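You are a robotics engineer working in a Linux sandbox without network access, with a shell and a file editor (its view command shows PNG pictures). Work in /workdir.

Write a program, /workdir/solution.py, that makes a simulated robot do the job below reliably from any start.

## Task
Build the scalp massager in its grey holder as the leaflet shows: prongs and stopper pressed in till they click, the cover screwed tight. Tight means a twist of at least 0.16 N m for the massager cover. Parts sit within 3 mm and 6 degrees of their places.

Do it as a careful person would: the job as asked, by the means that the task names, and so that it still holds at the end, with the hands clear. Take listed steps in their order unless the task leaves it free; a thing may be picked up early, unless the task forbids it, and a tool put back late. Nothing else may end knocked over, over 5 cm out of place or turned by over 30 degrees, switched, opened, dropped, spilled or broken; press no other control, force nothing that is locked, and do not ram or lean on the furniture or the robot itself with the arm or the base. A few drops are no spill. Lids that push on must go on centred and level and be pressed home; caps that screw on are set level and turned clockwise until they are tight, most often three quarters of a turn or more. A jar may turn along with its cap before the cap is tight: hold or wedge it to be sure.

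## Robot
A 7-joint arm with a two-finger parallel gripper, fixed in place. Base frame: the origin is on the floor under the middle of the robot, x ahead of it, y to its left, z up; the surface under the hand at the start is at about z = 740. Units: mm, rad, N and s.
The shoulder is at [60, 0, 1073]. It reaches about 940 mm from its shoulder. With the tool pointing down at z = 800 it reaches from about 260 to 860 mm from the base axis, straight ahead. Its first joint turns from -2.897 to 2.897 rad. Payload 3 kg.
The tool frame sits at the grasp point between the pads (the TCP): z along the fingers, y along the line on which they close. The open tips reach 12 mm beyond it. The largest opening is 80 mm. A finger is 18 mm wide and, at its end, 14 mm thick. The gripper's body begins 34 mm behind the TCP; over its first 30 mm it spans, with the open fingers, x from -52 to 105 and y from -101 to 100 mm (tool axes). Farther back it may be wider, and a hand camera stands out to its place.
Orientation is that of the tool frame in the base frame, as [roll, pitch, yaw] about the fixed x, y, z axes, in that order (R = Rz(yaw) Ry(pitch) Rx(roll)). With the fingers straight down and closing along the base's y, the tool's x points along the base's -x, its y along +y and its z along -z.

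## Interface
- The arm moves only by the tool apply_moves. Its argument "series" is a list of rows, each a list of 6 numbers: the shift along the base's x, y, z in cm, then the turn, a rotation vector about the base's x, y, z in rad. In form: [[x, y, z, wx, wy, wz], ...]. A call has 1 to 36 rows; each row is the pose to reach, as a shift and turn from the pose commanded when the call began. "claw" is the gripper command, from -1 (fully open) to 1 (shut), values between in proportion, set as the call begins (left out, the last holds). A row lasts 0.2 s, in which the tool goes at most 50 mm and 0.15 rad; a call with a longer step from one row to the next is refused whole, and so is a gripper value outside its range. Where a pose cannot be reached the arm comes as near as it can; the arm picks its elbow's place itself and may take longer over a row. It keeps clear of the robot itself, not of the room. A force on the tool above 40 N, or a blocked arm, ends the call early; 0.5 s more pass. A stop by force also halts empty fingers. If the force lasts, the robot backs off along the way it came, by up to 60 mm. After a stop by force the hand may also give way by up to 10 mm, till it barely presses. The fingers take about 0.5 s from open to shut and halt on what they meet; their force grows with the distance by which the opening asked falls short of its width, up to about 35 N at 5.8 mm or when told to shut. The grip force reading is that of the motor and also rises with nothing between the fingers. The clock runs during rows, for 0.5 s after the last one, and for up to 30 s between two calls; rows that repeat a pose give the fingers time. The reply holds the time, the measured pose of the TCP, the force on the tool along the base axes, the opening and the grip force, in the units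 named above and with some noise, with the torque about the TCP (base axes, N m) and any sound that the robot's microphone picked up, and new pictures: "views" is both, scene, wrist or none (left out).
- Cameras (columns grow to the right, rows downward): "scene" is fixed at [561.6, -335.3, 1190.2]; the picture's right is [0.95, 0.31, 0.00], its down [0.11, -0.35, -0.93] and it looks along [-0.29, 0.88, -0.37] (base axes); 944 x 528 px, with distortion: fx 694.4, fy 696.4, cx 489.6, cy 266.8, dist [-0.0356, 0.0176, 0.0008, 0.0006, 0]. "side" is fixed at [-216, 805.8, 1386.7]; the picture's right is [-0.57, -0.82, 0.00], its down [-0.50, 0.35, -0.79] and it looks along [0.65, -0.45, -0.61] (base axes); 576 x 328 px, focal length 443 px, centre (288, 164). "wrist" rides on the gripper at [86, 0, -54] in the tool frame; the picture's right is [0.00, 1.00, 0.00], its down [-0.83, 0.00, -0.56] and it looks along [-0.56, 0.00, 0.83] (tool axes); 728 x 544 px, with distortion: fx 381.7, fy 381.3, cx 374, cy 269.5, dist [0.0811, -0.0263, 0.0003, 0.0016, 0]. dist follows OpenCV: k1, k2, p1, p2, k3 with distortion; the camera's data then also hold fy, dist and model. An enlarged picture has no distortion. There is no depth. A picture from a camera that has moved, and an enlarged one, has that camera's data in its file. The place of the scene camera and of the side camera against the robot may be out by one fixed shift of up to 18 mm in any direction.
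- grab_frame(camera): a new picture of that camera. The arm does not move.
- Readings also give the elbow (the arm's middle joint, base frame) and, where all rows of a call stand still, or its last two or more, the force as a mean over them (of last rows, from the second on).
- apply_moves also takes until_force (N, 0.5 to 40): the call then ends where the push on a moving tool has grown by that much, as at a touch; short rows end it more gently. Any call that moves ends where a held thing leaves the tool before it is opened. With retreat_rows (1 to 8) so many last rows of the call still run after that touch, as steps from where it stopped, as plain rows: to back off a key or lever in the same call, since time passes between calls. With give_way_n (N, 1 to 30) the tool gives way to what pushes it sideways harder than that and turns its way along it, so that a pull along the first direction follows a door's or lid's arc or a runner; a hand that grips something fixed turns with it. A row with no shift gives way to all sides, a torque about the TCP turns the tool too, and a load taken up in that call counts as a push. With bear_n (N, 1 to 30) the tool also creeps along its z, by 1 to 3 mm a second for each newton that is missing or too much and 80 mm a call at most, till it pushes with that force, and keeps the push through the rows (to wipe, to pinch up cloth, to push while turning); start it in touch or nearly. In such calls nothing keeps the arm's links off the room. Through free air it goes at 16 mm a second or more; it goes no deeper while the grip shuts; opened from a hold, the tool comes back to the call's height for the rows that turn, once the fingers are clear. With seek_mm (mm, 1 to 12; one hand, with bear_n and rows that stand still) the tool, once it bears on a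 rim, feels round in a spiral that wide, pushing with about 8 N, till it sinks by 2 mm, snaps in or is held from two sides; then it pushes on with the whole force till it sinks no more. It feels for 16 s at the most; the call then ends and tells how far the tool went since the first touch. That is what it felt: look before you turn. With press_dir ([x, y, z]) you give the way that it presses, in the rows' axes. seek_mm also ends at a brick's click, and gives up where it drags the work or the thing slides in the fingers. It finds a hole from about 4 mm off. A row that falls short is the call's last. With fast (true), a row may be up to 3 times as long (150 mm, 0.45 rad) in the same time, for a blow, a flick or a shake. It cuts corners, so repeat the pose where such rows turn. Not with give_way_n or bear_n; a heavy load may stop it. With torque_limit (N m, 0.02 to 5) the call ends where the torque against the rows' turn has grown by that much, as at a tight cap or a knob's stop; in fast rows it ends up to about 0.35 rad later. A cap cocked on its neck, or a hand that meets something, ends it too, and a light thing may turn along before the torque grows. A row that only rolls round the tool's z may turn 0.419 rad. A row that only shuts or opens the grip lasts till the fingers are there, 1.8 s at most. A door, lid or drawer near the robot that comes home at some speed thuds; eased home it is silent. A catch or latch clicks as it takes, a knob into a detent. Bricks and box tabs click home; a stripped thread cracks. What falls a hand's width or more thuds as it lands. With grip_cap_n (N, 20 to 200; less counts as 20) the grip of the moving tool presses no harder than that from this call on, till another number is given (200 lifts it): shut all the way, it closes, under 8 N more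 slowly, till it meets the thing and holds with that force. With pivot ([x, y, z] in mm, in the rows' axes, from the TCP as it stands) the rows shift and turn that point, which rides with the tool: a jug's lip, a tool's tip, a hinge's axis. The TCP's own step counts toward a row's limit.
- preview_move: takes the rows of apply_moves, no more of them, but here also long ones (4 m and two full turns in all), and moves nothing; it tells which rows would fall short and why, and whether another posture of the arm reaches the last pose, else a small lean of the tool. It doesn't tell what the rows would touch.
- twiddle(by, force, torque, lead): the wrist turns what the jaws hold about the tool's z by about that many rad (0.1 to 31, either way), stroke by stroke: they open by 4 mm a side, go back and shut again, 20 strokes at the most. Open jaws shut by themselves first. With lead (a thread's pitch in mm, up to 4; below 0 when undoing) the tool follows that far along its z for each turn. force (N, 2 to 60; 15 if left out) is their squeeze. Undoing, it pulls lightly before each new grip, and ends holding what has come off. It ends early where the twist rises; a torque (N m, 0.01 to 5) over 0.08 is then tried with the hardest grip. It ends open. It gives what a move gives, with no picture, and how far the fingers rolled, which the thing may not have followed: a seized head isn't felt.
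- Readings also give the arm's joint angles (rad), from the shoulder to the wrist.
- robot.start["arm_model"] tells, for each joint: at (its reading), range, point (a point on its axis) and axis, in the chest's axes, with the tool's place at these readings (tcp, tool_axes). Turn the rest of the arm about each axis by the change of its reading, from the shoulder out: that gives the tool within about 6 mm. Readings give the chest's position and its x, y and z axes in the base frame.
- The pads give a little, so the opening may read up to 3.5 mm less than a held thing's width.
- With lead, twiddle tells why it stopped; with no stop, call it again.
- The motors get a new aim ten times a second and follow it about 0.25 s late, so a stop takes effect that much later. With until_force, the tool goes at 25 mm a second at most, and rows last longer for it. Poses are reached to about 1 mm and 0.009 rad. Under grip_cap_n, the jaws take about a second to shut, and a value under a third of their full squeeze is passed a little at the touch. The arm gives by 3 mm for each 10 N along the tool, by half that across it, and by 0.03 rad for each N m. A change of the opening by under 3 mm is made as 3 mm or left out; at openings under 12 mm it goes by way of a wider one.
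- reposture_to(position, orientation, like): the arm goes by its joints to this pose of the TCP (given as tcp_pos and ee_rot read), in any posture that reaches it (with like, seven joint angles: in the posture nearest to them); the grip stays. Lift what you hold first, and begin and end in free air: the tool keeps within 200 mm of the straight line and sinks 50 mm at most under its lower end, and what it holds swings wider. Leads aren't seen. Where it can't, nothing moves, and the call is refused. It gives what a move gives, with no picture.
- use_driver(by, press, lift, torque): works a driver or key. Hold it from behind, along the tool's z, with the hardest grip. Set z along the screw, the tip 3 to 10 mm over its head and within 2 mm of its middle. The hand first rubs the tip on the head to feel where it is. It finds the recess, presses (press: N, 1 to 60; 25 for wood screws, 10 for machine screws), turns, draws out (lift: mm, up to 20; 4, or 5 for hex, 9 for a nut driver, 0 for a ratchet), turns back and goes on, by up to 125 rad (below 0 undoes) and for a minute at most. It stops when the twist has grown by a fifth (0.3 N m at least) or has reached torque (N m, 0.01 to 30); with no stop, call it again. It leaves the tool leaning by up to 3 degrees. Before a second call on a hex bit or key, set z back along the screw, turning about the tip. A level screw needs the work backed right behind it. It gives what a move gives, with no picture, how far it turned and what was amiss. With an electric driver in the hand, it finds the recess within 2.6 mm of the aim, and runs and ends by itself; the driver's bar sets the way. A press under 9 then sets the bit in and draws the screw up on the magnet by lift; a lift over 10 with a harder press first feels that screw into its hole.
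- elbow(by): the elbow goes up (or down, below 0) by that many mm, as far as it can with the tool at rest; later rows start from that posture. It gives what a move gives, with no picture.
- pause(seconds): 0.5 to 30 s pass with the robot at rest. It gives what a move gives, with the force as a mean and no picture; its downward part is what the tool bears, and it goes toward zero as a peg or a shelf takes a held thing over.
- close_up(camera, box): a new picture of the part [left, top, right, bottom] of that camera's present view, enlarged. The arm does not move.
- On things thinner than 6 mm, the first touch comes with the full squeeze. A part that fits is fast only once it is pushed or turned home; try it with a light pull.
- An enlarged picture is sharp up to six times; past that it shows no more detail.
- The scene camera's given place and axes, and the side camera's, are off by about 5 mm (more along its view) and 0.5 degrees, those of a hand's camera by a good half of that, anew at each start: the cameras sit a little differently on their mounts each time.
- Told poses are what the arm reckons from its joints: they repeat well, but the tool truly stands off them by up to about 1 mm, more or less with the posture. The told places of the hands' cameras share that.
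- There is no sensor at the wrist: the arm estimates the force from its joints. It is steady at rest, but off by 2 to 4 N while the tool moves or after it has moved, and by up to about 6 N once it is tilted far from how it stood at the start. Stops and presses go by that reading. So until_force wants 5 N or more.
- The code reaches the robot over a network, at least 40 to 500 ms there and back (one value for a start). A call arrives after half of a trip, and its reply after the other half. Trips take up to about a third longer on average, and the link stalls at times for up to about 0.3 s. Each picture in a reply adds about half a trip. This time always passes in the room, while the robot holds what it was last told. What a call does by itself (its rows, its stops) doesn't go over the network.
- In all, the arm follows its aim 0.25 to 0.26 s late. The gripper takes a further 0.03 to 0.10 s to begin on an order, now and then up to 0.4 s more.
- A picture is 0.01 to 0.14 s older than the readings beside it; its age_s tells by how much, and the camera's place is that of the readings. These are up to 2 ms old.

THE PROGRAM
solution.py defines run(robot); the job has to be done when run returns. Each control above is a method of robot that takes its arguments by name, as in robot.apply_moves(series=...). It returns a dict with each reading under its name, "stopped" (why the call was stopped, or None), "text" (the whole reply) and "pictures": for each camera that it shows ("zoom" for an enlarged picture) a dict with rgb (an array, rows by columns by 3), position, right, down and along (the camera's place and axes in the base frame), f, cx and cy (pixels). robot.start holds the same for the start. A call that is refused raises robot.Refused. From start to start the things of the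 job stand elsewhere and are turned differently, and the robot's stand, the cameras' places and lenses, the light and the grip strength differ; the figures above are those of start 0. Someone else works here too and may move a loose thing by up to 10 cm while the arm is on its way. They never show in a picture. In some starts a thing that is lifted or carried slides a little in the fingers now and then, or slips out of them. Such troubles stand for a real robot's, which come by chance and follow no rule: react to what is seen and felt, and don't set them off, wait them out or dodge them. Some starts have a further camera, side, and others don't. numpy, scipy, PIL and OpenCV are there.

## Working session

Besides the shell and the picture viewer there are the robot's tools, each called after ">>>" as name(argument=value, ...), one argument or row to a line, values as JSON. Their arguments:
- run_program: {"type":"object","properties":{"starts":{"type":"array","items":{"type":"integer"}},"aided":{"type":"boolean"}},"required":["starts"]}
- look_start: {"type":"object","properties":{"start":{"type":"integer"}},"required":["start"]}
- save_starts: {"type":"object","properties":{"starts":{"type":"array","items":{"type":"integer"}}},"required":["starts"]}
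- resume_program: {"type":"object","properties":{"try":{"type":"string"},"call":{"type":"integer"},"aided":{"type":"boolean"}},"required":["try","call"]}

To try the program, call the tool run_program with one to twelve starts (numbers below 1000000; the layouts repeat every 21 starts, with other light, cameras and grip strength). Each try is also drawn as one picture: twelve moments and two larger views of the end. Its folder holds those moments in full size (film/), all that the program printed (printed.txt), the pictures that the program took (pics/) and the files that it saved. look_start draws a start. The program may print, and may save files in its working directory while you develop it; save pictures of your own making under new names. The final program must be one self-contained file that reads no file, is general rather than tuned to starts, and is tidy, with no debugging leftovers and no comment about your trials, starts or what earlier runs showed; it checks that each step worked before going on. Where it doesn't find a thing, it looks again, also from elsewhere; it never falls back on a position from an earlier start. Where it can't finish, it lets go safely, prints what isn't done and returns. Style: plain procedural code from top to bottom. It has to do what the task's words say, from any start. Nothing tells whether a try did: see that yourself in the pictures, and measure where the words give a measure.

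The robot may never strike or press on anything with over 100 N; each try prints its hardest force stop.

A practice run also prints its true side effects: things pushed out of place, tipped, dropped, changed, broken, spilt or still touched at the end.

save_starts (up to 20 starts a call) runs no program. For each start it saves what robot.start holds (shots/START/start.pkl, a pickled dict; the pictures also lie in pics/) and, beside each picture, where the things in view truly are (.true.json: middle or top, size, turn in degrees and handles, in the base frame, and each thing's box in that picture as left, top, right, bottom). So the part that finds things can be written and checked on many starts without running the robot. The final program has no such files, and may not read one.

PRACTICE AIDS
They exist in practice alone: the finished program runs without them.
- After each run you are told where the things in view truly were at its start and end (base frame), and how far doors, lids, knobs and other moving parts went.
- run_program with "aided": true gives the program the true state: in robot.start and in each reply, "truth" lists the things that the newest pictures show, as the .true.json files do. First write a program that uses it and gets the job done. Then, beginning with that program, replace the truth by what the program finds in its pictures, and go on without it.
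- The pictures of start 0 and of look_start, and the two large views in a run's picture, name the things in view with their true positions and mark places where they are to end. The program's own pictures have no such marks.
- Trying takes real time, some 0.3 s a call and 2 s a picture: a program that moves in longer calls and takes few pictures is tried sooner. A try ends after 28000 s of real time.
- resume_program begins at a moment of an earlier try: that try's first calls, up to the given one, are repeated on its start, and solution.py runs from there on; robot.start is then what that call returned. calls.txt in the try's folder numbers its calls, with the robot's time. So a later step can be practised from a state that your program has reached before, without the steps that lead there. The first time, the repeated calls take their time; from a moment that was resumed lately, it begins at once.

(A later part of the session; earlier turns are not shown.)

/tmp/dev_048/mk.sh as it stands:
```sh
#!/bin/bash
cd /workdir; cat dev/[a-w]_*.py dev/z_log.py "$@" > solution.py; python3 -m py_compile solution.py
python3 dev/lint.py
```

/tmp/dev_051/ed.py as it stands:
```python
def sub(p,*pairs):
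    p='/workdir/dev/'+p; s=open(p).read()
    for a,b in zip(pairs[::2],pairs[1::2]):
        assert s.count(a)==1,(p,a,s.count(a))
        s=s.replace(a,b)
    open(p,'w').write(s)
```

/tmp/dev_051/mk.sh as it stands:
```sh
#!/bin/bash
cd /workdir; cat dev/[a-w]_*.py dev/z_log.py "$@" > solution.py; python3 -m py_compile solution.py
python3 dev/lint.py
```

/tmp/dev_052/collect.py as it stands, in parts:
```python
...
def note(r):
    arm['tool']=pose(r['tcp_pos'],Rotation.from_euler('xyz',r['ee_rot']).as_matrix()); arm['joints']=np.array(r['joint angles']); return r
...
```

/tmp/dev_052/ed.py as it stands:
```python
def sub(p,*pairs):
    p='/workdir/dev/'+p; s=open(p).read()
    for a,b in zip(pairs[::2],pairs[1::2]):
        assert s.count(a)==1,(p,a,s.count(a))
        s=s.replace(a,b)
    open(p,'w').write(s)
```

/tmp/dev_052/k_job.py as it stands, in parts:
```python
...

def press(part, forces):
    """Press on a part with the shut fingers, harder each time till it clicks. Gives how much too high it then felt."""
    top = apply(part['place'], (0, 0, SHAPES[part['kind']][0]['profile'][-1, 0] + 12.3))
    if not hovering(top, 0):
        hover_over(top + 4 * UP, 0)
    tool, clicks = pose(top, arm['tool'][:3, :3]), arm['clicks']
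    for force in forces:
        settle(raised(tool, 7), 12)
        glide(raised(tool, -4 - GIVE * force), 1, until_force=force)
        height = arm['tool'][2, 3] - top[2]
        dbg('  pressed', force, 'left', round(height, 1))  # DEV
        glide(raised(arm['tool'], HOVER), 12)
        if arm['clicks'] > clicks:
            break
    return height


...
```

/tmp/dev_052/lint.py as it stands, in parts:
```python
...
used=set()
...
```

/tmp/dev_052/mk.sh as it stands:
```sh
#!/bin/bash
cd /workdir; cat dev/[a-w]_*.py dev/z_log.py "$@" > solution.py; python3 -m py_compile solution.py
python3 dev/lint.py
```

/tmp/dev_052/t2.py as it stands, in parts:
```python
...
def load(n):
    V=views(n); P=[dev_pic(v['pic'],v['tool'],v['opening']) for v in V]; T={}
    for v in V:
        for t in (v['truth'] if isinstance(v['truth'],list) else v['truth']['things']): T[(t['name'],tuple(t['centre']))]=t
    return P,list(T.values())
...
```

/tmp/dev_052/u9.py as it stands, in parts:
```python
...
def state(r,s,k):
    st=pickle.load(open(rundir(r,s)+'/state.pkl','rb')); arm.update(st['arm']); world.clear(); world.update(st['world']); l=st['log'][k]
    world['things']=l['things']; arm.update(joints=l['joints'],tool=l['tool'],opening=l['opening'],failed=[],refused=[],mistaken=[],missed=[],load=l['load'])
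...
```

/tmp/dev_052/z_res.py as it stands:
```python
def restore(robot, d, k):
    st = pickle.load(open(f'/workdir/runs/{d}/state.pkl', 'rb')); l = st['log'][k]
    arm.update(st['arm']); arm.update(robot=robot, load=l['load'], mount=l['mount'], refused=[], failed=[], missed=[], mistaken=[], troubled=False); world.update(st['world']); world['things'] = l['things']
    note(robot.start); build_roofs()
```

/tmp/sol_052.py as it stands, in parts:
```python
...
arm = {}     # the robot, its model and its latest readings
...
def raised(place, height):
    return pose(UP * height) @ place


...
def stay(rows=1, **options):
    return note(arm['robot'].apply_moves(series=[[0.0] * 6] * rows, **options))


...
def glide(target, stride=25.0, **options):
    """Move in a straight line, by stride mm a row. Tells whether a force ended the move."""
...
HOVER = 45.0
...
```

View /tmp/m58.png

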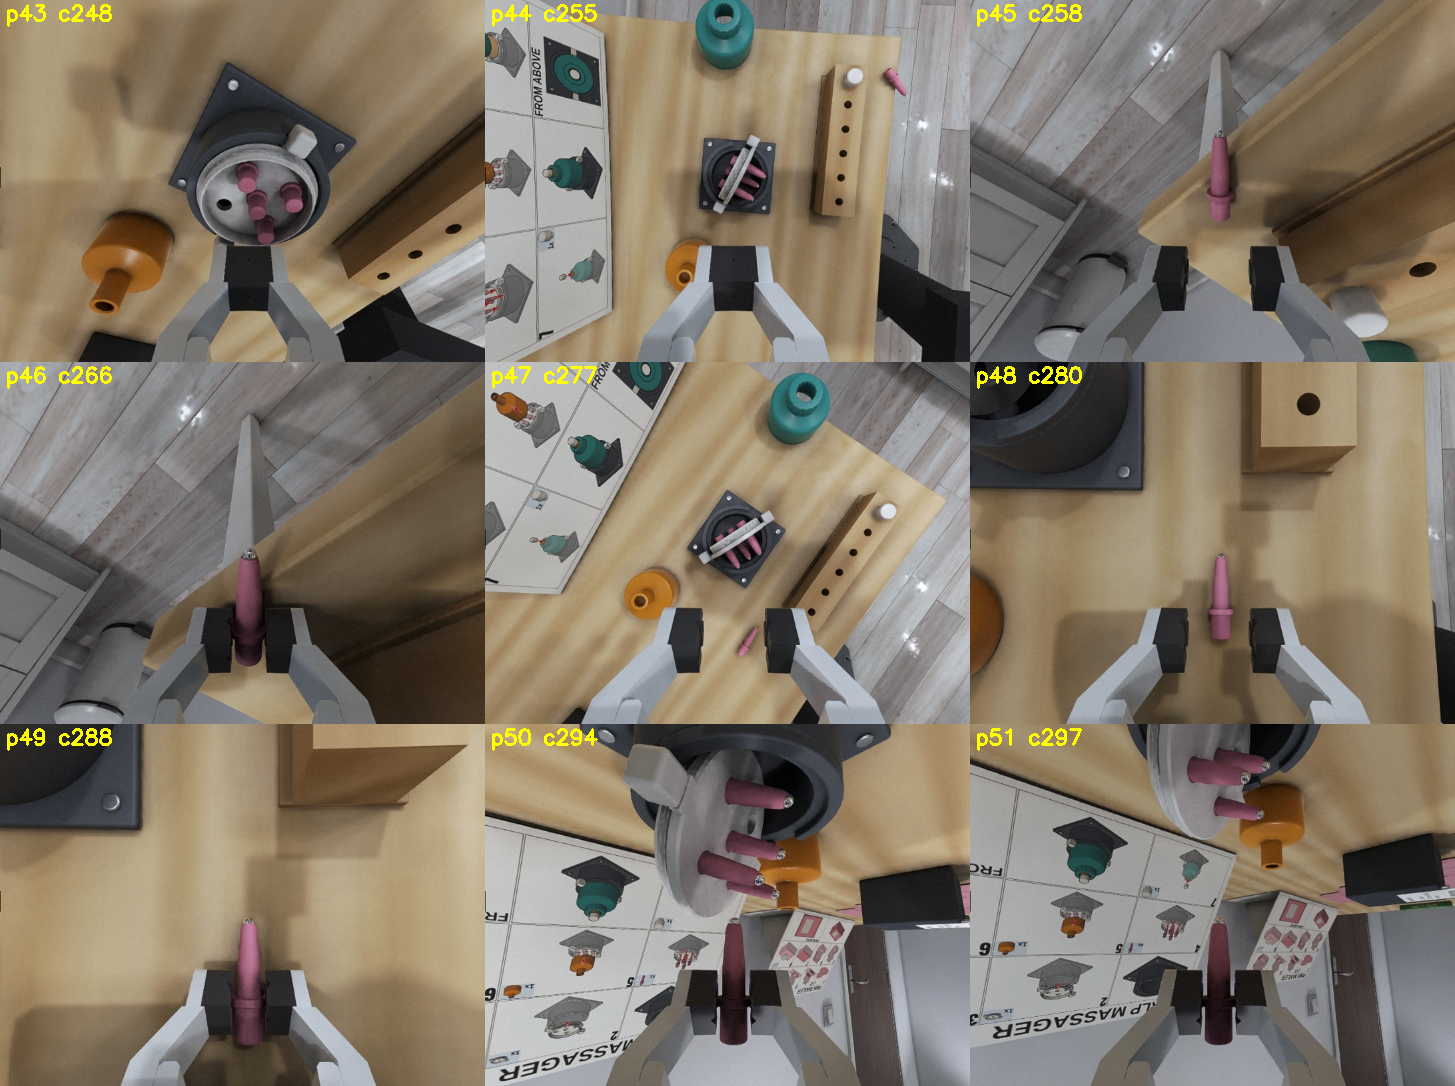

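```bash
cd /workdir; cat dev/z_res.py dev/z_x1.py; ls runs/049* runs/050*; cat runs/049*/printed.txt runs/050*/printed.txt | cut -c1-200 | head -40; grep -h "pressed" runs/052_start*/trace.txt | awk '{print $4,$6}' | sort | uniq -c | sort -k2,2n -k3,3n | awk '{printf "%s:%s(%s) ",$2,$3,$1}'
```

```text
def restore(robot, d, k):
    st = pickle.load(open(f'/workdir/runs/{d}/state.pkl', 'rb')); l = st['log'][k]
    arm.update(st['arm']); arm.update(robot=robot, load=l['load'], mount=l['mount'], refused=[], failed=[], missed=[], mistaken=[], troubled=False); world.update(st['world']); world['things'] = l['things']
    note(robot.start); build_roofs()

def run(robot):
  try:
    restore(robot, '042_start15', 63)
    def rep(tag, r): dbg(tag, (r['stopped'] or '')[:30], np.round(r['tcp_pos'], 1), 'j7', r['joint angles'][6], 'F', r['ft_force'], 'T', r['ft_torque'], r['opening'], r['time_s'])
    def turn_by(step, n, **o): return note(robot.apply_moves(series=[[0, 0, 0, 0, 0, -step * i] for i in range(1, n + 1)], **o))
    rep('start', stay(2)); home = arm['tool']
    set_opening(49); rep('49', stay(2))
    glide(raised(home, -10), 1, until_force=6); rep('touch', stay(2))
    settle(home); set_opening(0); rep('shut', stay(2))
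    for k in range(4): rep('turn', turn_by(0.06, 8))
    set_opening(58); settle(raised(home, 62))
    cover = known('cover')[0]; cover['place'] = flat(657.9, 290.4, 794.9)
    refit(cover, look(), spread=(1.5, 1.5, 3, 0, 0, 0))
  except Exception: dbg(traceback.format_exc())
  save_log()
runs/049_start75:
calls.txt
film
film.png
printed.txt
solution.py
trace.txt

runs/050_start85:
calls.txt
film
film.png
printed.txt
solution.py
[580.2 510.3 824. ] [ 0.82  0.86 -0.05  1.41  0.06  0.87 -1.87] 0.0
press [ 0.3  0.2 -5.6] [-5.6 -5.  18. ]  ['heard: snap']
stay [ 0.3  0.2 -5.7] [-5.6 -4.9 17.9]  []
up3 [ 0.3  0.2 -5.6] [-3.1 -2.5 13. ]  []
up3 [ 0.3  0.2 -5.6] [-1.2 -0.6  7.7]  []
up3 [ 0.3  0.2 -5.6] [1.  1.4 2.4]  []
up3 [-0.2 -0.8 -5.4] [ 0.8  0.9 -1.6]  []
up3 [-0.4 -0.6 -2.2] [ 0.7 -2.2 -0.3]  []
up3 [-0.3 -0.8  0.7] [ 1.  -0.6 -1.6]  []
down2.5 [-0.4 -0.7 -1.4] [-0.3 -0.3 -0.1]  []
down2.5 [ 0.  -0.6 -3.6] [-0.1 -0.1 -0.5]  []
down2.5 [-0.2 -0.4 -5.5] [ 1.  -0.8  2.5]  []
down2.5 [ 0.1 -0.1 -5.5] [-1.5 -2.4  7.4]  []
down2.5 [ 0.1 -0.1 -5.5] [-3.3 -4.2 11.1]  []
down2.5 [ 0.1  0.  -5.5] [-3.5 -6.3 16. ]  []
down2.5 [ 0.2  0.  -5.5] [-6.4 -7.2 19.8]  []
down2.5 [ 0.2  0.  -5.6] [-6.9 -9.6 25. ]  []
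[811.5 -28.6 854.6] q7 1.09 lean 0.35 [-4.6  1.  12.7] op 43.9 
[ 0.28  0.97 -0.47  1.24  0.44  1.04  1.09]
[811.4 -28.5 854.6] q7 1.09 lean 0.35 [-0.1  0.1 -0.1] op 57.8 
[811.8 -27.3 852.1] q7 -0.77 lean 0.51 [-1.1  2.4  9.7] op 58.1 
[811.3 -28.8 852.5] q7 -0.77 lean 0.61 [0.4 2.5 4.8] op 57.8 
[810.8 -28.9 852.5] q7 -0.77 lean 0.61 [1.8 1.5 3.4] op 57.8 
the hand did not get to its place
10:-0.9(1) 10:-0.5(1) 10:-0.4(1) 10:-0.1(1) 10:0.1(1) 10:0.2(1) 10:0.3(2) 10:0.4(1) 10:0.5(1) 10:0.7(1) 22:-2.4(1) 22:-2.1(1) 22:-1.5(1) 22:-1.4(1) 22:-1.3(2) 22:-1.2(1) 22:-1.1(1) 22:-1.0(2) 22:-0.9(3) 22:-0.8(3) 22:-0.7(3) 22:-0.6(3) 22:-0.5(2) 22:-0.4(4) 22:-0.3(5) 22:-0.2(3) 22:-0.1(2) 22:-0.0(1) 22:0.0(2) 22:0.1(6) 22:0.2(2) 22:0.3(3) 22:0.4(2) 22:0.5(3) 22:0.6(1) 22:0.7(2) 22:0.8(1) 22:0.9(2) 22:1.0(1) 22:1.1(1) 22:1.2(1) 22:1.3(1) 22:1.5(1) 22:1.6(1) 28:-1.9(1) 28:-0.8(1) 28:-0.3(1) 28:0.2(1) 
```

```bash
cd /workdir; awk -F'[][ ]' '$2>=205 && $2<=258' runs/052_start58/trace.txt | grep -v "try " | cut -c1-220; python3 - <<'E'
import pickle,numpy as np
st=pickle.load(open('/workdir/runs/052_start58/state.pkl','rb'))
for k in (37,38,39,42,43,44): l=st['log'][k]; print(k,l['call'],l['joints'].round(2),l['tool'][:3,3].round(1))
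E
grep -c "posture off" runs/052_start*/trace.txt
```

```text
[212 p37]   parked [205.0, 455.7, 746.9] lean 83.0 yaw -150.0 left -0.4
[217 p37]    posture off [-0.21 -0.    0.21  0.    0.03 -0.   -0.02] [ 1.14 -0.04 -0.01  2.42  0.    0.16 -3.14]
[218 p37]    posture off [-0.21 -0.    0.21 -0.    0.03  0.   -0.02] [ 1.14 -0.04 -0.01  2.42  0.    0.16 -3.14]
[218 p37] TROUBLE place_prong the arm does not take the posture that is needed
[222 p38]   refit plate [330.6, 560.9, 784.0] lean 0.0 yaw -179.9 -> [331.1, 560.7, 784.0] lean 0.0 yaw -179.6 0.87
[222 p38]   refit head [347.3, 577.2, 788.6] lean 0.0 yaw -179.6 -> [347.3, 577.2, 788.6] lean 0.0 yaw -179.6 0.0
[222 p38]   refit head [314.7, 576.9, 788.6] lean 0.0 yaw -179.6 -> [314.7, 576.9, 788.6] lean 0.0 yaw -179.6 0.0
[224 p39] fetch prong [205.2, 455.2, 746.9] lean 83.0 yaw -150.0 (1, 38) 5 25
[227 p40]   hover prong [205.2, 455.2, 746.9] lean 83.0 yaw -150.0 -> [206.6, 456.6, 747.0] lean 83.1 yaw -150.1 0.93
[231 p40]   reached, left 0.5 off [-0.4  0.1 -1. ]
[232 p40]   grip 12.9
[233 p41]   held [206.6, 456.6, 747.0] lean 83.1 yaw -150.1 -> [206.9, 456.3, 747.0] lean 83.1 yaw -149.6 0.9
[239 p42]   in hand [376.8, 577.1, 870.0] lean 0.1 yaw -179.6 -> [376.8, 577.3, 870.8] lean 0.7 yaw -179.6 0.88
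[239 p42]   refit plate [331.1, 560.7, 784.0] lean 0.0 yaw -179.6 -> [329.9, 560.6, 784.5] lean 0.0 yaw -179.7 0.82
[243 p42]   lowered prong [0. 0. 0.] left -0.1
[248 p43]   refit plate [329.9, 560.6, 784.5] lean 0.0 yaw -179.7 -> [330.6, 560.7, 783.9] lean 0.0 yaw -178.7 0.88
[248 p43]   refit head [346.6, 577.4, 788.6] lean 0.0 yaw -178.7 -> [346.4, 577.0, 788.6] lean 0.0 yaw -178.7 0.94
[248 p43]   refit head [314.0, 576.6, 788.6] lean 0.0 yaw -178.7 -> [314.0, 576.6, 788.6] lean 0.0 yaw -178.7 0.0
[252 p43]    SOUND ['heard: snap']
[252 p43]   pressed 22 left -0.3
[255 p44] move aside prong [494.6, 338.2, 747.0] lean 83.1 yaw 46.4 (1, 0) 3 25 3.0
[258 p45]   hover prong [494.6, 338.2, 747.0] lean 83.1 yaw 46.4 -> [494.5, 338.2, 747.0] lean 83.1 yaw 46.7 0.93
37 204 [ 0.81  0.83 -0.01  1.68  0.01  0.63 -1.19] [524.6 481.2 754.3]
38 222 [ 0.88  0.5   0.25  1.94 -0.18  0.72 -2.95] [330.7 559.3 867.4]
39 224 [ 1.11  0.12  0.2   2.06 -0.77  0.9  -1.44] [ 288.7  560.5 1047.1]
42 239 [ 0.78  0.94  0.17  1.18  0.45  1.57 -2.36] [386.7 577.2 874.7]
43 248 [ 0.94  0.55  0.18  1.85 -0.14  0.74 -2.47] [346.8 576.1 866.8]
44 255 [ 1.12  0.13  0.19  2.06 -0.77  0.9  -1.44] [ 288.9  560.6 1047. ]
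runs/052_start103/trace.txt:0
runs/052_start106/trace.txt:0
runs/052_start138/trace.txt:0
runs/052_start20/trace.txt:0
runs/052_start45/trace.txt:0
runs/052_start49/trace.txt:0
runs/052_start53/trace.txt:0
runs/052_start58/trace.txt:2
runs/052_start60/trace.txt:0
runs/052_start80/trace.txt:0
runs/052_start92/trace.txt:0
runs/052_start93/trace.txt:1
```

```bash
cd /workdir
cat > dev/z_x1.py <<'E'

def run(robot):
  try:
    restore(robot, '052_start58', 43)
    def rep(tag, r): print(tag, (r['stopped'] or '')[:30], np.round(r['tcp_pos'], 1), 'F', r['ft_force'], 'T', r['ft_torque'], r['opening'], [l for l in r['text'].splitlines() if 'heard' in l])
    def zoom():
        shot = robot.grab_frame(camera='scene')['pictures']['scene']
        v = np.array([331, 561, 800]) - shot['position']
        u = shot['cx'] + shot['f'] * (v @ shot['right']) / (v @ shot['along']); w = shot['cy'] + shot['f'] * (v @ shot['down']) / (v @ shot['along'])
        robot.close_up(camera='scene', box=[int(u - 90), int(w - 70), int(u + 90), int(w + 50)])
    rep('start', robot.start); zoom(); rep('stay', stay(2, views='wrist'))
    glide(raised(arm['tool'], HOVER), 12); rep('lifted', stay(1, views='wrist')); zoom()
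  except Exception: print(traceback.format_exc())
E
dev/mk.sh dev/z_res.py dev/z_x1.py
```

```text
(no output)
```

>>> resume_program(
  try="052_start58",
  call=252,
)

```text
start 58: the program ran to its end; ended at 495 s after 7 calls; force stops 0; side effects: none; picture: runs/053_start58/film.png
truly, at the start (base frame, mm): prong plate middle [79.0, 505.0, 747.0], turned 159.0 degrees; oil tank middle [193.0, 617.0, 776.0], turned 180.0 degrees; roller prong middle [488.0, 333.0, 745.0], turned -53.0 degrees; roller prong middle [520.0, 491.0, 746.0], turned 49.0 degrees; roller prong middle [407.0, 360.0, 746.0], turned -172.0 degrees; roller prong middle [192.0, 402.0, 746.0], turned -3.0 degrees; roller prong middle [247.0, 688.0, 746.0], turned -27.0 degrees; massager cover middle [534.0, 594.0, 774.0], turned -53.0 degrees; filler stopper middle [475.0, 415.0, 783.0], turned 180.0 degrees; prong block middle [390.0, 415.0, 760.0], turned 0.0 degrees
truly, at the end (base frame, mm): prong plate middle [331.0, 560.0, 791.0], turned 180.0 degrees; oil tank middle [193.0, 617.0, 776.0], turned 180.0 degrees; roller prong middle [488.0, 333.0, 745.0], turned -53.0 degrees; roller prong middle [347.0, 577.0, 781.0], turned -17.0 degrees; roller prong middle [315.0, 544.0, 781.0], turned 59.0 degrees; roller prong middle [331.0, 560.0, 781.0], turned -54.0 degrees; roller prong middle [347.0, 544.0, 781.0], turned -39.0 degrees; massager cover middle [534.0, 594.0, 774.0], turned -53.0 degrees; filler stopper middle [475.0, 415.0, 783.0], turned 180.0 degrees; prong block middle [390.0, 415.0, 760.0], turned 0.0 degrees; massager leaflet middle [309.0, 851.0, 873.0], turned 6.0 degrees; address label middle [-75.0, 513.0, 815.0], turned 0.0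 degrees; label feeder middle [-75.0, 556.0, 777.0], turned 0.0 degrees
truly, parts that move: pink mailer right inner wall turns from 90 (shut) to 0 (open) degrees: 0 at the start, 0 to 0 on the way, 0 at the end; pink mailer right wall top turns from 90 (shut) to 0 (open) degrees: 0 at the start, 0 to 0 on the way, 0 at the end; pink mailer right outer wall turns from 90 (shut) to 0 (open) degrees: -0 at the start, -0 to -0 on the way, -0 at the end; pink mailer right front ear turns from 90 (shut) to 0 (open) degrees: -0 at the start, -0 to -0 on the way, -0 at the end
start stopped in row 18: the force o [346.9 577.4 817.2] F [-0.4, -0.9, -0.8] T [-0.03, -0.04, -0.04] 0.0 ['heard: snap']
stay  [347.6 577.4 818.8] F [-0.7, -2.6, -2.3] T [0.17, -0.3, 0.19] 0.0 []
lifted  [347.5 577.  863.3] F [0.6, -1.8, -2.8] T [0.02, -0.03, -0.11] 0.0 []
```

>>> resume_program(
  try="052_start58",
  call=253,
)

```text
start 58: the program ran to its end; ended at 496 s after 7 calls; force stops 0; side effects: none; picture: runs/054_start58/film.png
truly, at the start (base frame, mm): prong plate middle [79.0, 505.0, 747.0], turned 159.0 degrees; oil tank middle [193.0, 617.0, 776.0], turned 180.0 degrees; roller prong middle [488.0, 333.0, 745.0], turned -53.0 degrees; roller prong middle [520.0, 491.0, 746.0], turned 49.0 degrees; roller prong middle [407.0, 360.0, 746.0], turned -172.0 degrees; roller prong middle [192.0, 402.0, 746.0], turned -3.0 degrees; roller prong middle [247.0, 688.0, 746.0], turned -27.0 degrees; massager cover middle [534.0, 594.0, 774.0], turned -53.0 degrees; filler stopper middle [475.0, 415.0, 783.0], turned 180.0 degrees; prong block middle [390.0, 415.0, 760.0], turned 0.0 degrees
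truly, at the end (base frame, mm): prong plate middle [332.0, 562.0, 802.0], turned 157.0 degrees; oil tank middle [193.0, 617.0, 776.0], turned 180.0 degrees; roller prong middle [488.0, 333.0, 745.0], turned -53.0 degrees; roller prong middle [344.0, 546.0, 787.0], turned -23.0 degrees; roller prong middle [310.0, 559.0, 816.0], turned -20.0 degrees; roller prong middle [327.0, 552.0, 801.0], turned -25.0 degrees; roller prong middle [340.0, 546.0, 819.0], turned -24.0 degrees; massager cover middle [534.0, 594.0, 774.0], turned -53.0 degrees; filler stopper middle [475.0, 415.0, 783.0], turned 180.0 degrees; prong block middle [390.0, 415.0, 760.0], turned 0.0 degrees; massager leaflet middle [309.0, 851.0, 873.0], turned 6.0 degrees; address label middle [-75.0, 513.0, 815.0], turned 0.0 degrees; label feeder middle [-75.0, 556.0, 777.0], turned 0.0 degrees
start  [346.4 576.5 861.5] F [-1.0, -1.6, -1.5] T [-0.08, -0.28, -0.08] 0.0 []
stay  [346.4 576.6 861.6] F [-1.0, -1.5, -1.4] T [-0.06, -0.29, -0.07] 0.0 []
lifted  [346.6 576.4 906.7] F [2.7, -2.3, -1.0] T [0.11, 0.03, -0.1] 0.0 []
```

```bash
cd /workdir/runs; ls 053_start58/pics 054_start58/pics | grep png; python3 - <<'E'
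import glob,cv2,numpy as np
rows=[]
for d in ('053_start58','054_start58'):
    f=sorted(glob.glob(f'/workdir/runs/{d}/pics/*zoom*.png'))[:2]+sorted(glob.glob(f'/workdir/runs/{d}/pics/*wrist*.png'))[-2:-1]
    rows.append(np.hstack([cv2.resize(cv2.imread(x),(500,350)) for x in f]))
cv2.imwrite('/tmp/m.png',np.vstack(rows))
E
cat 053_start58/calls.txt | tail -12
```

```text
295_scene.png
296_zoom.png
297_wrist.png
299_wrist.png
300_scene.png
301_zoom.png
297_scene.png
298_zoom.png
299_wrist.png
301_wrist.png
302_scene.png
303_zoom.png
248 479.3 s apply_moves
249 481.3 s apply_moves
250 482.3 s apply_moves
251 483.3 s apply_moves
252 487.7 s apply_moves
253 488.4 s grab_frame
254 488.9 s close_up
255 490.7 s apply_moves
256 492.5 s apply_moves
257 493.5 s apply_moves
258 494.0 s grab_frame
259 494.5 s close_up
```

View /tmp/m.png

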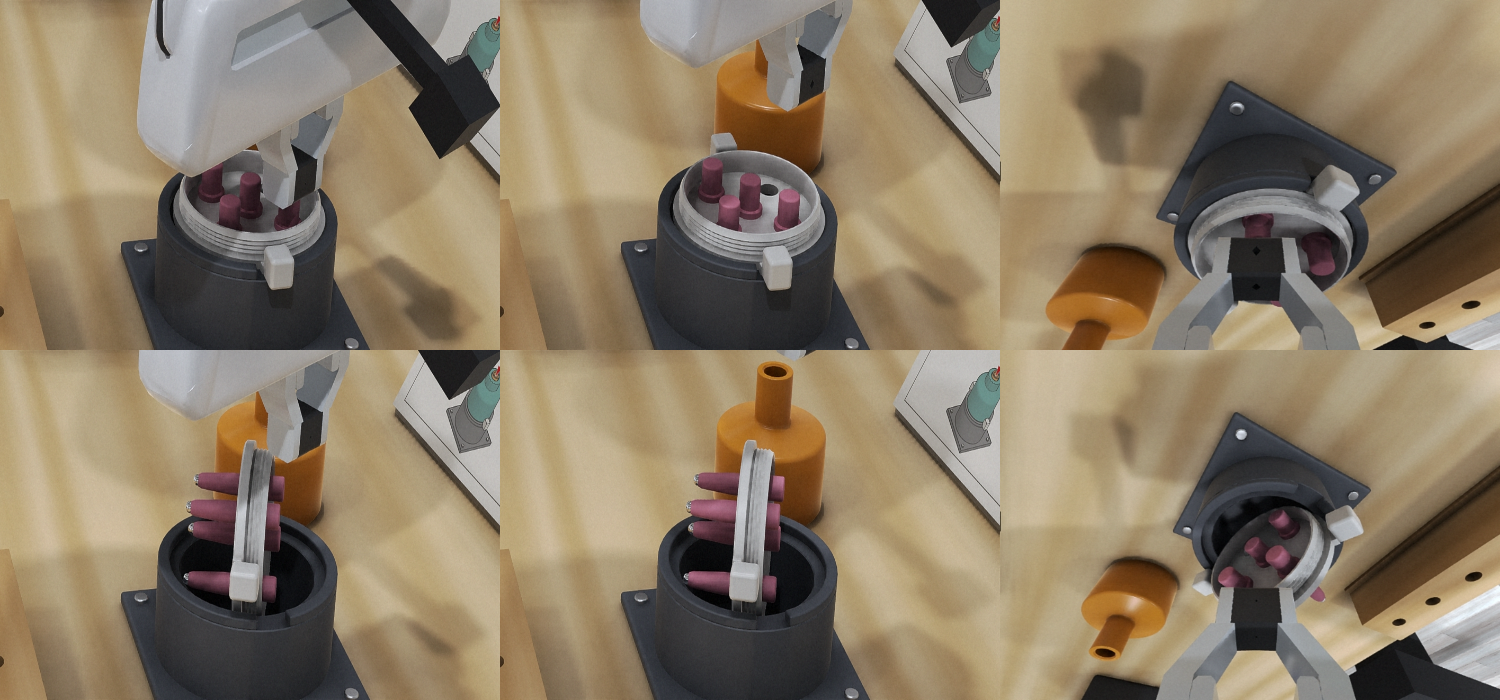

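```bash
cd /workdir; python3 - <<'E'
s=open('dev/z_x1.py').read()
a=s.index("    rep('start'"); b=s.index("  except")
s=s[:a]+'''    rep('start', robot.start)
    rep('up', note(robot.apply_moves(series=[[0, 0, 1.125, 0, 0, 0]]))); zoom(); rep('stay', stay(2, views='wrist')); zoom()
    glide(raised(arm['tool'], 34), 12); rep('lifted', stay(1)); zoom()
'''+s[b:]
s=s.replace("box=[int(u - 90), int(w - 70), int(u + 90), int(w + 50)]","box=[int(u - 60), int(w - 50), int(u + 60), int(w + 35)]")
open('dev/z_x1.py','w').write(s)
E
dev/mk.sh dev/z_res.py dev/z_x1.py
cat > /tmp/zm.py <<'E'
import glob,cv2,numpy as np,sys
f=sorted(glob.glob(sorted(glob.glob('/workdir/runs/0*_start*'))[-1]+'/pics/*zoom*.png'))
ims=[cv2.resize(cv2.imread(x),(500,354)) for x in f]
while len(ims)%3: ims.append(ims[0]*0)
cv2.imwrite('/tmp/m.png',np.vstack([np.hstack(ims[i:i+3]) for i in range(0,len(ims),3)]))
E
```

```text
(no output)
```

>>> resume_program(
  try="052_start58",
  call=252,
)

```text
start 58: the program ran to its end; ended at 496 s after 10 calls; force stops 0; side effects: none; picture: runs/055_start58/film.png
truly, at the start (base frame, mm): prong plate middle [79.0, 505.0, 747.0], turned 159.0 degrees; oil tank middle [193.0, 617.0, 776.0], turned 180.0 degrees; roller prong middle [488.0, 333.0, 745.0], turned -53.0 degrees; roller prong middle [520.0, 491.0, 746.0], turned 49.0 degrees; roller prong middle [407.0, 360.0, 746.0], turned -172.0 degrees; roller prong middle [192.0, 402.0, 746.0], turned -3.0 degrees; roller prong middle [247.0, 688.0, 746.0], turned -27.0 degrees; massager cover middle [534.0, 594.0, 774.0], turned -53.0 degrees; filler stopper middle [475.0, 415.0, 783.0], turned 180.0 degrees; prong block middle [390.0, 415.0, 760.0], turned 0.0 degrees
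truly, at the end (base frame, mm): prong plate middle [330.0, 561.0, 791.0], turned -179.0 degrees; oil tank middle [193.0, 617.0, 776.0], turned 180.0 degrees; roller prong middle [488.0, 333.0, 745.0], turned -53.0 degrees; roller prong middle [346.0, 577.0, 781.0], turned -22.0 degrees; roller prong middle [314.0, 544.0, 781.0], turned 60.0 degrees; roller prong middle [330.0, 561.0, 781.0], turned -53.0 degrees; roller prong middle [347.0, 545.0, 781.0], turned -38.0 degrees; massager cover middle [534.0, 594.0, 774.0], turned -53.0 degrees; filler stopper middle [475.0, 415.0, 783.0], turned 180.0 degrees; prong block middle [390.0, 415.0, 760.0], turned 0.0 degrees; massager leaflet middle [309.0, 851.0, 873.0], turned 6.0 degrees; address label middle [-75.0, 513.0, 815.0], turned 0.0 degrees; label feeder middle [-75.0, 556.0, 777.0], turned 0.0 degrees
start stopped in row 18: the force o [346.9 577.4 817.2] F [-0.4, -0.9, -0.8] T [-0.03, -0.04, -0.04] 0.0 ['heard: snap']
up  [347.  576.7 828.6] F [-0.6, -2.1, -1.9] T [0.09, -0.28, -0.01] 0.0 []
stay  [346.9 576.7 828.6] F [-0.6, -2.1, -1.9] T [0.08, -0.28, -0.01] 0.0 []
lifted  [347.1 576.3 862.7] F [0.2, -2.2, -3.1] T [0.14, -0.07, -0.23] 0.0 []
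```

```bash
python3 /tmp/zm.py
```

```text
(no output)
```

View /tmp/m.png

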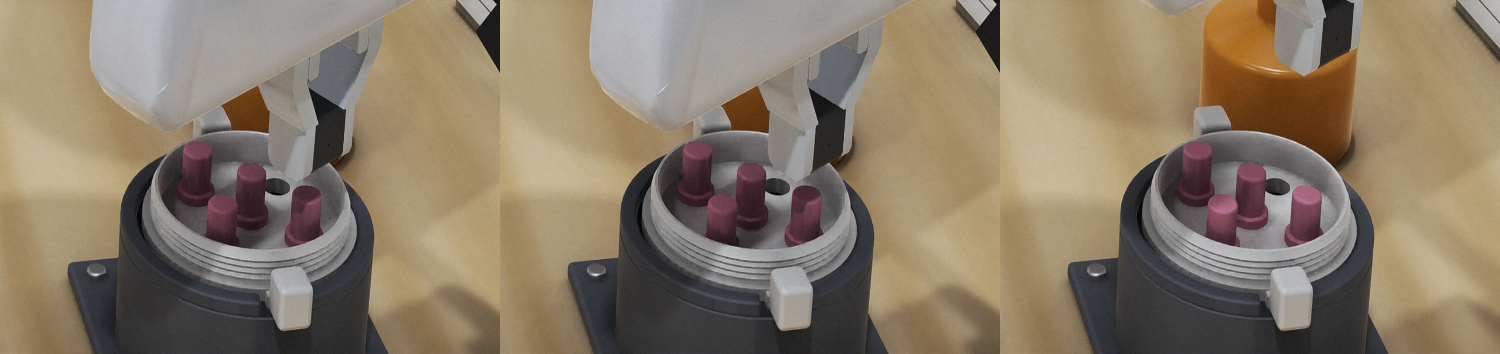

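```bash
cd /workdir; cat > /tmp/e2.py <<'E'
exec(open('/workdir/dev/ed.py').read())
sub('k_job.py',
'''        glide(raised(arm['tool'], HOVER), 12)
        if arm['clicks'] > clicks:
''','''        ease_off()
        glide(raised(tool, HOVER), 12)
        if arm['clicks'] > clicks:
''',
'''def press(part, forces):''','''def ease_off():
    """Take the fingertips slowly off a part, so that it has time to come free if it clings to them."""
    clear = arm['tool'][2, 3] + 4
    for _ in range(8):
        if arm['tool'][2, 3] < clear:
            glide(raised(arm['tool'], 3.5), 1.2)


def press(part, forces):''')
s=open('/workdir/dev/z_x1.py').read()
a=s.index("    rep('start'"); b=s.index("  except")
s=s[:a]+'''    rep('start', robot.start)
    for k in range(2): rep('up', note(robot.apply_moves(series=[[0, 0, 0.35*i/3, 0, 0, 0] for i in (1,2,3)])))
    glide(raised(arm['tool'], 38), 12); rep('lifted', stay(1))
'''+s[b:]
open('/workdir/dev/z_x1.py','w').write(s)
E
python3 /tmp/e2.py; dev/mk.sh dev/z_res.py dev/z_x1.py
```

```text
(no output)
```

>>> resume_program(
  try="052_start58",
  call=252,
)

```text
start 58: the program ran to its end; ended at 494 s after 4 calls; force stops 0; side effects: none; picture: runs/056_start58/film.png
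truly, at the start (base frame, mm): prong plate middle [79.0, 505.0, 747.0], turned 159.0 degrees; oil tank middle [193.0, 617.0, 776.0], turned 180.0 degrees; roller prong middle [488.0, 333.0, 745.0], turned -53.0 degrees; roller prong middle [520.0, 491.0, 746.0], turned 49.0 degrees; roller prong middle [407.0, 360.0, 746.0], turned -172.0 degrees; roller prong middle [192.0, 402.0, 746.0], turned -3.0 degrees; roller prong middle [247.0, 688.0, 746.0], turned -27.0 degrees; massager cover middle [534.0, 594.0, 774.0], turned -53.0 degrees; filler stopper middle [475.0, 415.0, 783.0], turned 180.0 degrees; prong block middle [390.0, 415.0, 760.0], turned 0.0 degrees
truly, at the end (base frame, mm): prong plate middle [330.0, 561.0, 791.0], turned -179.0 degrees; oil tank middle [193.0, 617.0, 776.0], turned 180.0 degrees; roller prong middle [488.0, 333.0, 745.0], turned -53.0 degrees; roller prong middle [346.0, 577.0, 781.0], turned -22.0 degrees; roller prong middle [314.0, 544.0, 781.0], turned 60.0 degrees; roller prong middle [330.0, 561.0, 781.0], turned -53.0 degrees; roller prong middle [347.0, 545.0, 781.0], turned -38.0 degrees; massager cover middle [534.0, 594.0, 774.0], turned -53.0 degrees; filler stopper middle [475.0, 415.0, 783.0], turned 180.0 degrees; prong block middle [390.0, 415.0, 760.0], turned 0.0 degrees; massager leaflet middle [309.0, 851.0, 873.0], turned 6.0 degrees; address label middle [-75.0, 513.0, 815.0], turned 0.0 degrees; label feeder middle [-75.0, 556.0, 777.0], turned 0.0 degrees
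start stopped in row 18: the force o [346.9 577.4 817.2] F [-0.4, -0.9, -0.8] T [-0.03, -0.04, -0.04] 0.0 ['heard: snap']
up  [347.1 576.7 820.7] F [-0.3, -1.7, -1.1] T [-0.13, -0.18, -0.05] 0.0 []
up  [346.9 576.2 824.1] F [-0.5, -2.2, -2.1] T [0.0, -0.35, 0.06] 0.0 []
lifted  [347.2 576.5 862. ] F [0.5, -1.6, -2.7] T [0.03, -0.01, -0.06] 0.0 []
```

```bash
cd /workdir; tail -11 runs/055_start58/calls.txt; tail -5 runs/056_start58/calls.txt; cat > /tmp/exp.py <<'E'
import numpy as np
def run(robot):
    def rep(tag, r): print(tag, (r['stopped'] or '')[:30], np.round(r['tcp_pos'], 1), 'F', r['ft_force'], 'T', r['ft_torque'], r['opening'], r['gripper_force'], r['time_s'], [l for l in r['text'].splitlines() if 'heard' in l])
    def zoom():
        shot = robot.grab_frame(camera='scene')['pictures']['scene']
        v = np.array([331, 561, 800]) - shot['position']
        u = shot['cx'] + shot['f'] * (v @ shot['right']) / (v @ shot['along']); w = shot['cy'] + shot['f'] * (v @ shot['down']) / (v @ shot['along'])
        robot.close_up(camera='scene', box=[int(u - 60), int(w - 50), int(u + 60), int(w + 35)])
    print(robot.start['text'][:330])
    rep('up', robot.apply_moves(series=[[0, 0, 1.125 * k, 0, 0, 0] for k in (1, 2)])); zoom()
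    rep('up', robot.apply_moves(series=[[0, 0, 1.125 * k, 0, 0, 0] for k in (1, 2)])); zoom()
E
cp /tmp/exp.py solution.py
```

```text
252 487.7 s apply_moves
253 489.3 s apply_moves
254 489.6 s grab_frame
255 490.0 s close_up
256 491.4 s apply_moves
257 491.9 s grab_frame
258 492.3 s close_up
259 493.9 s apply_moves
260 494.9 s apply_moves
261 495.2 s grab_frame
262 495.7 s close_up
252 487.7 s apply_moves
253 489.5 s apply_moves
254 490.9 s apply_moves
255 492.6 s apply_moves
256 493.6 s apply_moves
```

>>> resume_program(
  try="052_start58",
  call=252,
)

```text
start 58: the program ran to its end; ended at 492 s after 6 calls; force stops 0; side effects: none; picture: runs/057_start58/film.png
truly, at the start (base frame, mm): prong plate middle [79.0, 505.0, 747.0], turned 159.0 degrees; oil tank middle [193.0, 617.0, 776.0], turned 180.0 degrees; roller prong middle [488.0, 333.0, 745.0], turned -53.0 degrees; roller prong middle [520.0, 491.0, 746.0], turned 49.0 degrees; roller prong middle [407.0, 360.0, 746.0], turned -172.0 degrees; roller prong middle [192.0, 402.0, 746.0], turned -3.0 degrees; roller prong middle [247.0, 688.0, 746.0], turned -27.0 degrees; massager cover middle [534.0, 594.0, 774.0], turned -53.0 degrees; filler stopper middle [475.0, 415.0, 783.0], turned 180.0 degrees; prong block middle [390.0, 415.0, 760.0], turned 0.0 degrees
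truly, at the end (base frame, mm): prong plate middle [332.0, 562.0, 801.0], turned 153.0 degrees; oil tank middle [193.0, 617.0, 776.0], turned 180.0 degrees; roller prong middle [488.0, 333.0, 745.0], turned -53.0 degrees; roller prong middle [343.0, 545.0, 787.0], turned -27.0 degrees; roller prong middle [311.0, 560.0, 815.0], turned -24.0 degrees; roller prong middle [327.0, 553.0, 801.0], turned -30.0 degrees; roller prong middle [339.0, 546.0, 819.0], turned -28.0 degrees; massager cover middle [534.0, 594.0, 774.0], turned -53.0 degrees; filler stopper middle [475.0, 415.0, 783.0], turned 180.0 degrees; prong block middle [390.0, 415.0, 760.0], turned 0.0 degrees; massager leaflet middle [309.0, 851.0, 873.0], turned 6.0 degrees; address label middle [-75.0, 513.0, 815.0], turned 0.0 degrees; label feeder middle [-75.0, 556.0, 777.0], turned 0.0 degrees
time_s: 487.7
tcp_pos: [346.9, 577.4, 817.2]
ee_rot: [-3.14, 0.0, 0.525]
ft_force: [-0.4, -0.9, -0.8]
ft_torque: [-0.03, -0.04, -0.04]
opening: 0.0
gripper_force: 26.0
joint angles: [0.941, 0.653, 0.176, 1.834, -0.173, 0.668, -2.447]
elbow: [198.9, 215.9, 1275.0]
joints allow a turn about the tool's z of: [5.236, -1.571]
chest p
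up  [346.5 576.3 839.9] F [0.0, -1.1, -1.7] T [0.07, -0.12, -0.04] 0.0 26.0 488.9 []
up  [346.4 576.1 861.4] F [0.1, -1.8, -2.4] T [-0.11, -0.23, -0.15] 0.0 25.9 491.2 []
```

```bash
cd /workdir; python3 /tmp/zm.py; cp /tmp/sol_052.py solution.py
```

```text
(no output)
```

View /tmp/m.png

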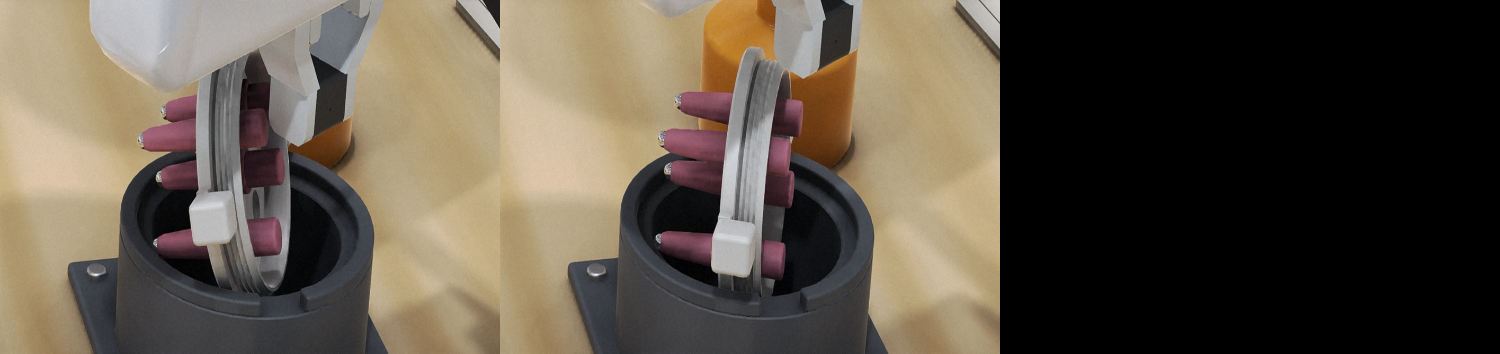

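```bash
cd /workdir; python3 - <<'E'
s=open('/tmp/exp.py').read()
s=s[:s.index("    print(robot.start")]+'''    for k in range(2): rep('up', robot.apply_moves(series=[[0, 0, 0.35 * k / 3, 0, 0, 0] for k in (1, 2, 3)]))
    rep('up', robot.apply_moves(series=[[0, 0, 0.95 * k, 0, 0, 0] for k in (1, 2, 3, 4)])); zoom()
'''
open('solution.py','w').write(s)
E
```

```text
(no output)
```

>>> resume_program(
  try="052_start58",
  call=252,
)

```text
start 58: the program ran to its end; ended at 493 s after 5 calls; force stops 0; side effects: none; picture: runs/058_start58/film.png
truly, at the start (base frame, mm): prong plate middle [79.0, 505.0, 747.0], turned 159.0 degrees; oil tank middle [193.0, 617.0, 776.0], turned 180.0 degrees; roller prong middle [488.0, 333.0, 745.0], turned -53.0 degrees; roller prong middle [520.0, 491.0, 746.0], turned 49.0 degrees; roller prong middle [407.0, 360.0, 746.0], turned -172.0 degrees; roller prong middle [192.0, 402.0, 746.0], turned -3.0 degrees; roller prong middle [247.0, 688.0, 746.0], turned -27.0 degrees; massager cover middle [534.0, 594.0, 774.0], turned -53.0 degrees; filler stopper middle [475.0, 415.0, 783.0], turned 180.0 degrees; prong block middle [390.0, 415.0, 760.0], turned 0.0 degrees
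truly, at the end (base frame, mm): prong plate middle [330.0, 561.0, 791.0], turned -179.0 degrees; oil tank middle [193.0, 617.0, 776.0], turned 180.0 degrees; roller prong middle [488.0, 333.0, 745.0], turned -53.0 degrees; roller prong middle [346.0, 577.0, 781.0], turned -22.0 degrees; roller prong middle [314.0, 544.0, 781.0], turned 60.0 degrees; roller prong middle [330.0, 561.0, 781.0], turned -53.0 degrees; roller prong middle [347.0, 545.0, 781.0], turned -38.0 degrees; massager cover middle [534.0, 594.0, 774.0], turned -53.0 degrees; filler stopper middle [475.0, 415.0, 783.0], turned 180.0 degrees; prong block middle [390.0, 415.0, 760.0], turned 0.0 degrees; massager leaflet middle [309.0, 851.0, 873.0], turned 6.0 degrees; address label middle [-75.0, 513.0, 815.0], turned 0.0 degrees; label feeder middle [-75.0, 556.0, 777.0], turned 0.0 degrees
up  [347.  576.6 820.6] F [-0.3, -0.8, -1.8] T [0.04, -0.15, 0.03] 0.0 26.0 489.1 []
up  [346.8 576.1 824.1] F [-0.3, -1.2, -2.2] T [0.01, -0.38, 0.03] 0.0 25.9 490.6 []
up  [347.1 576.3 861.8] F [0.4, -2.0, -1.9] T [0.13, -0.1, 0.11] 0.0 25.5 492.2 []
```

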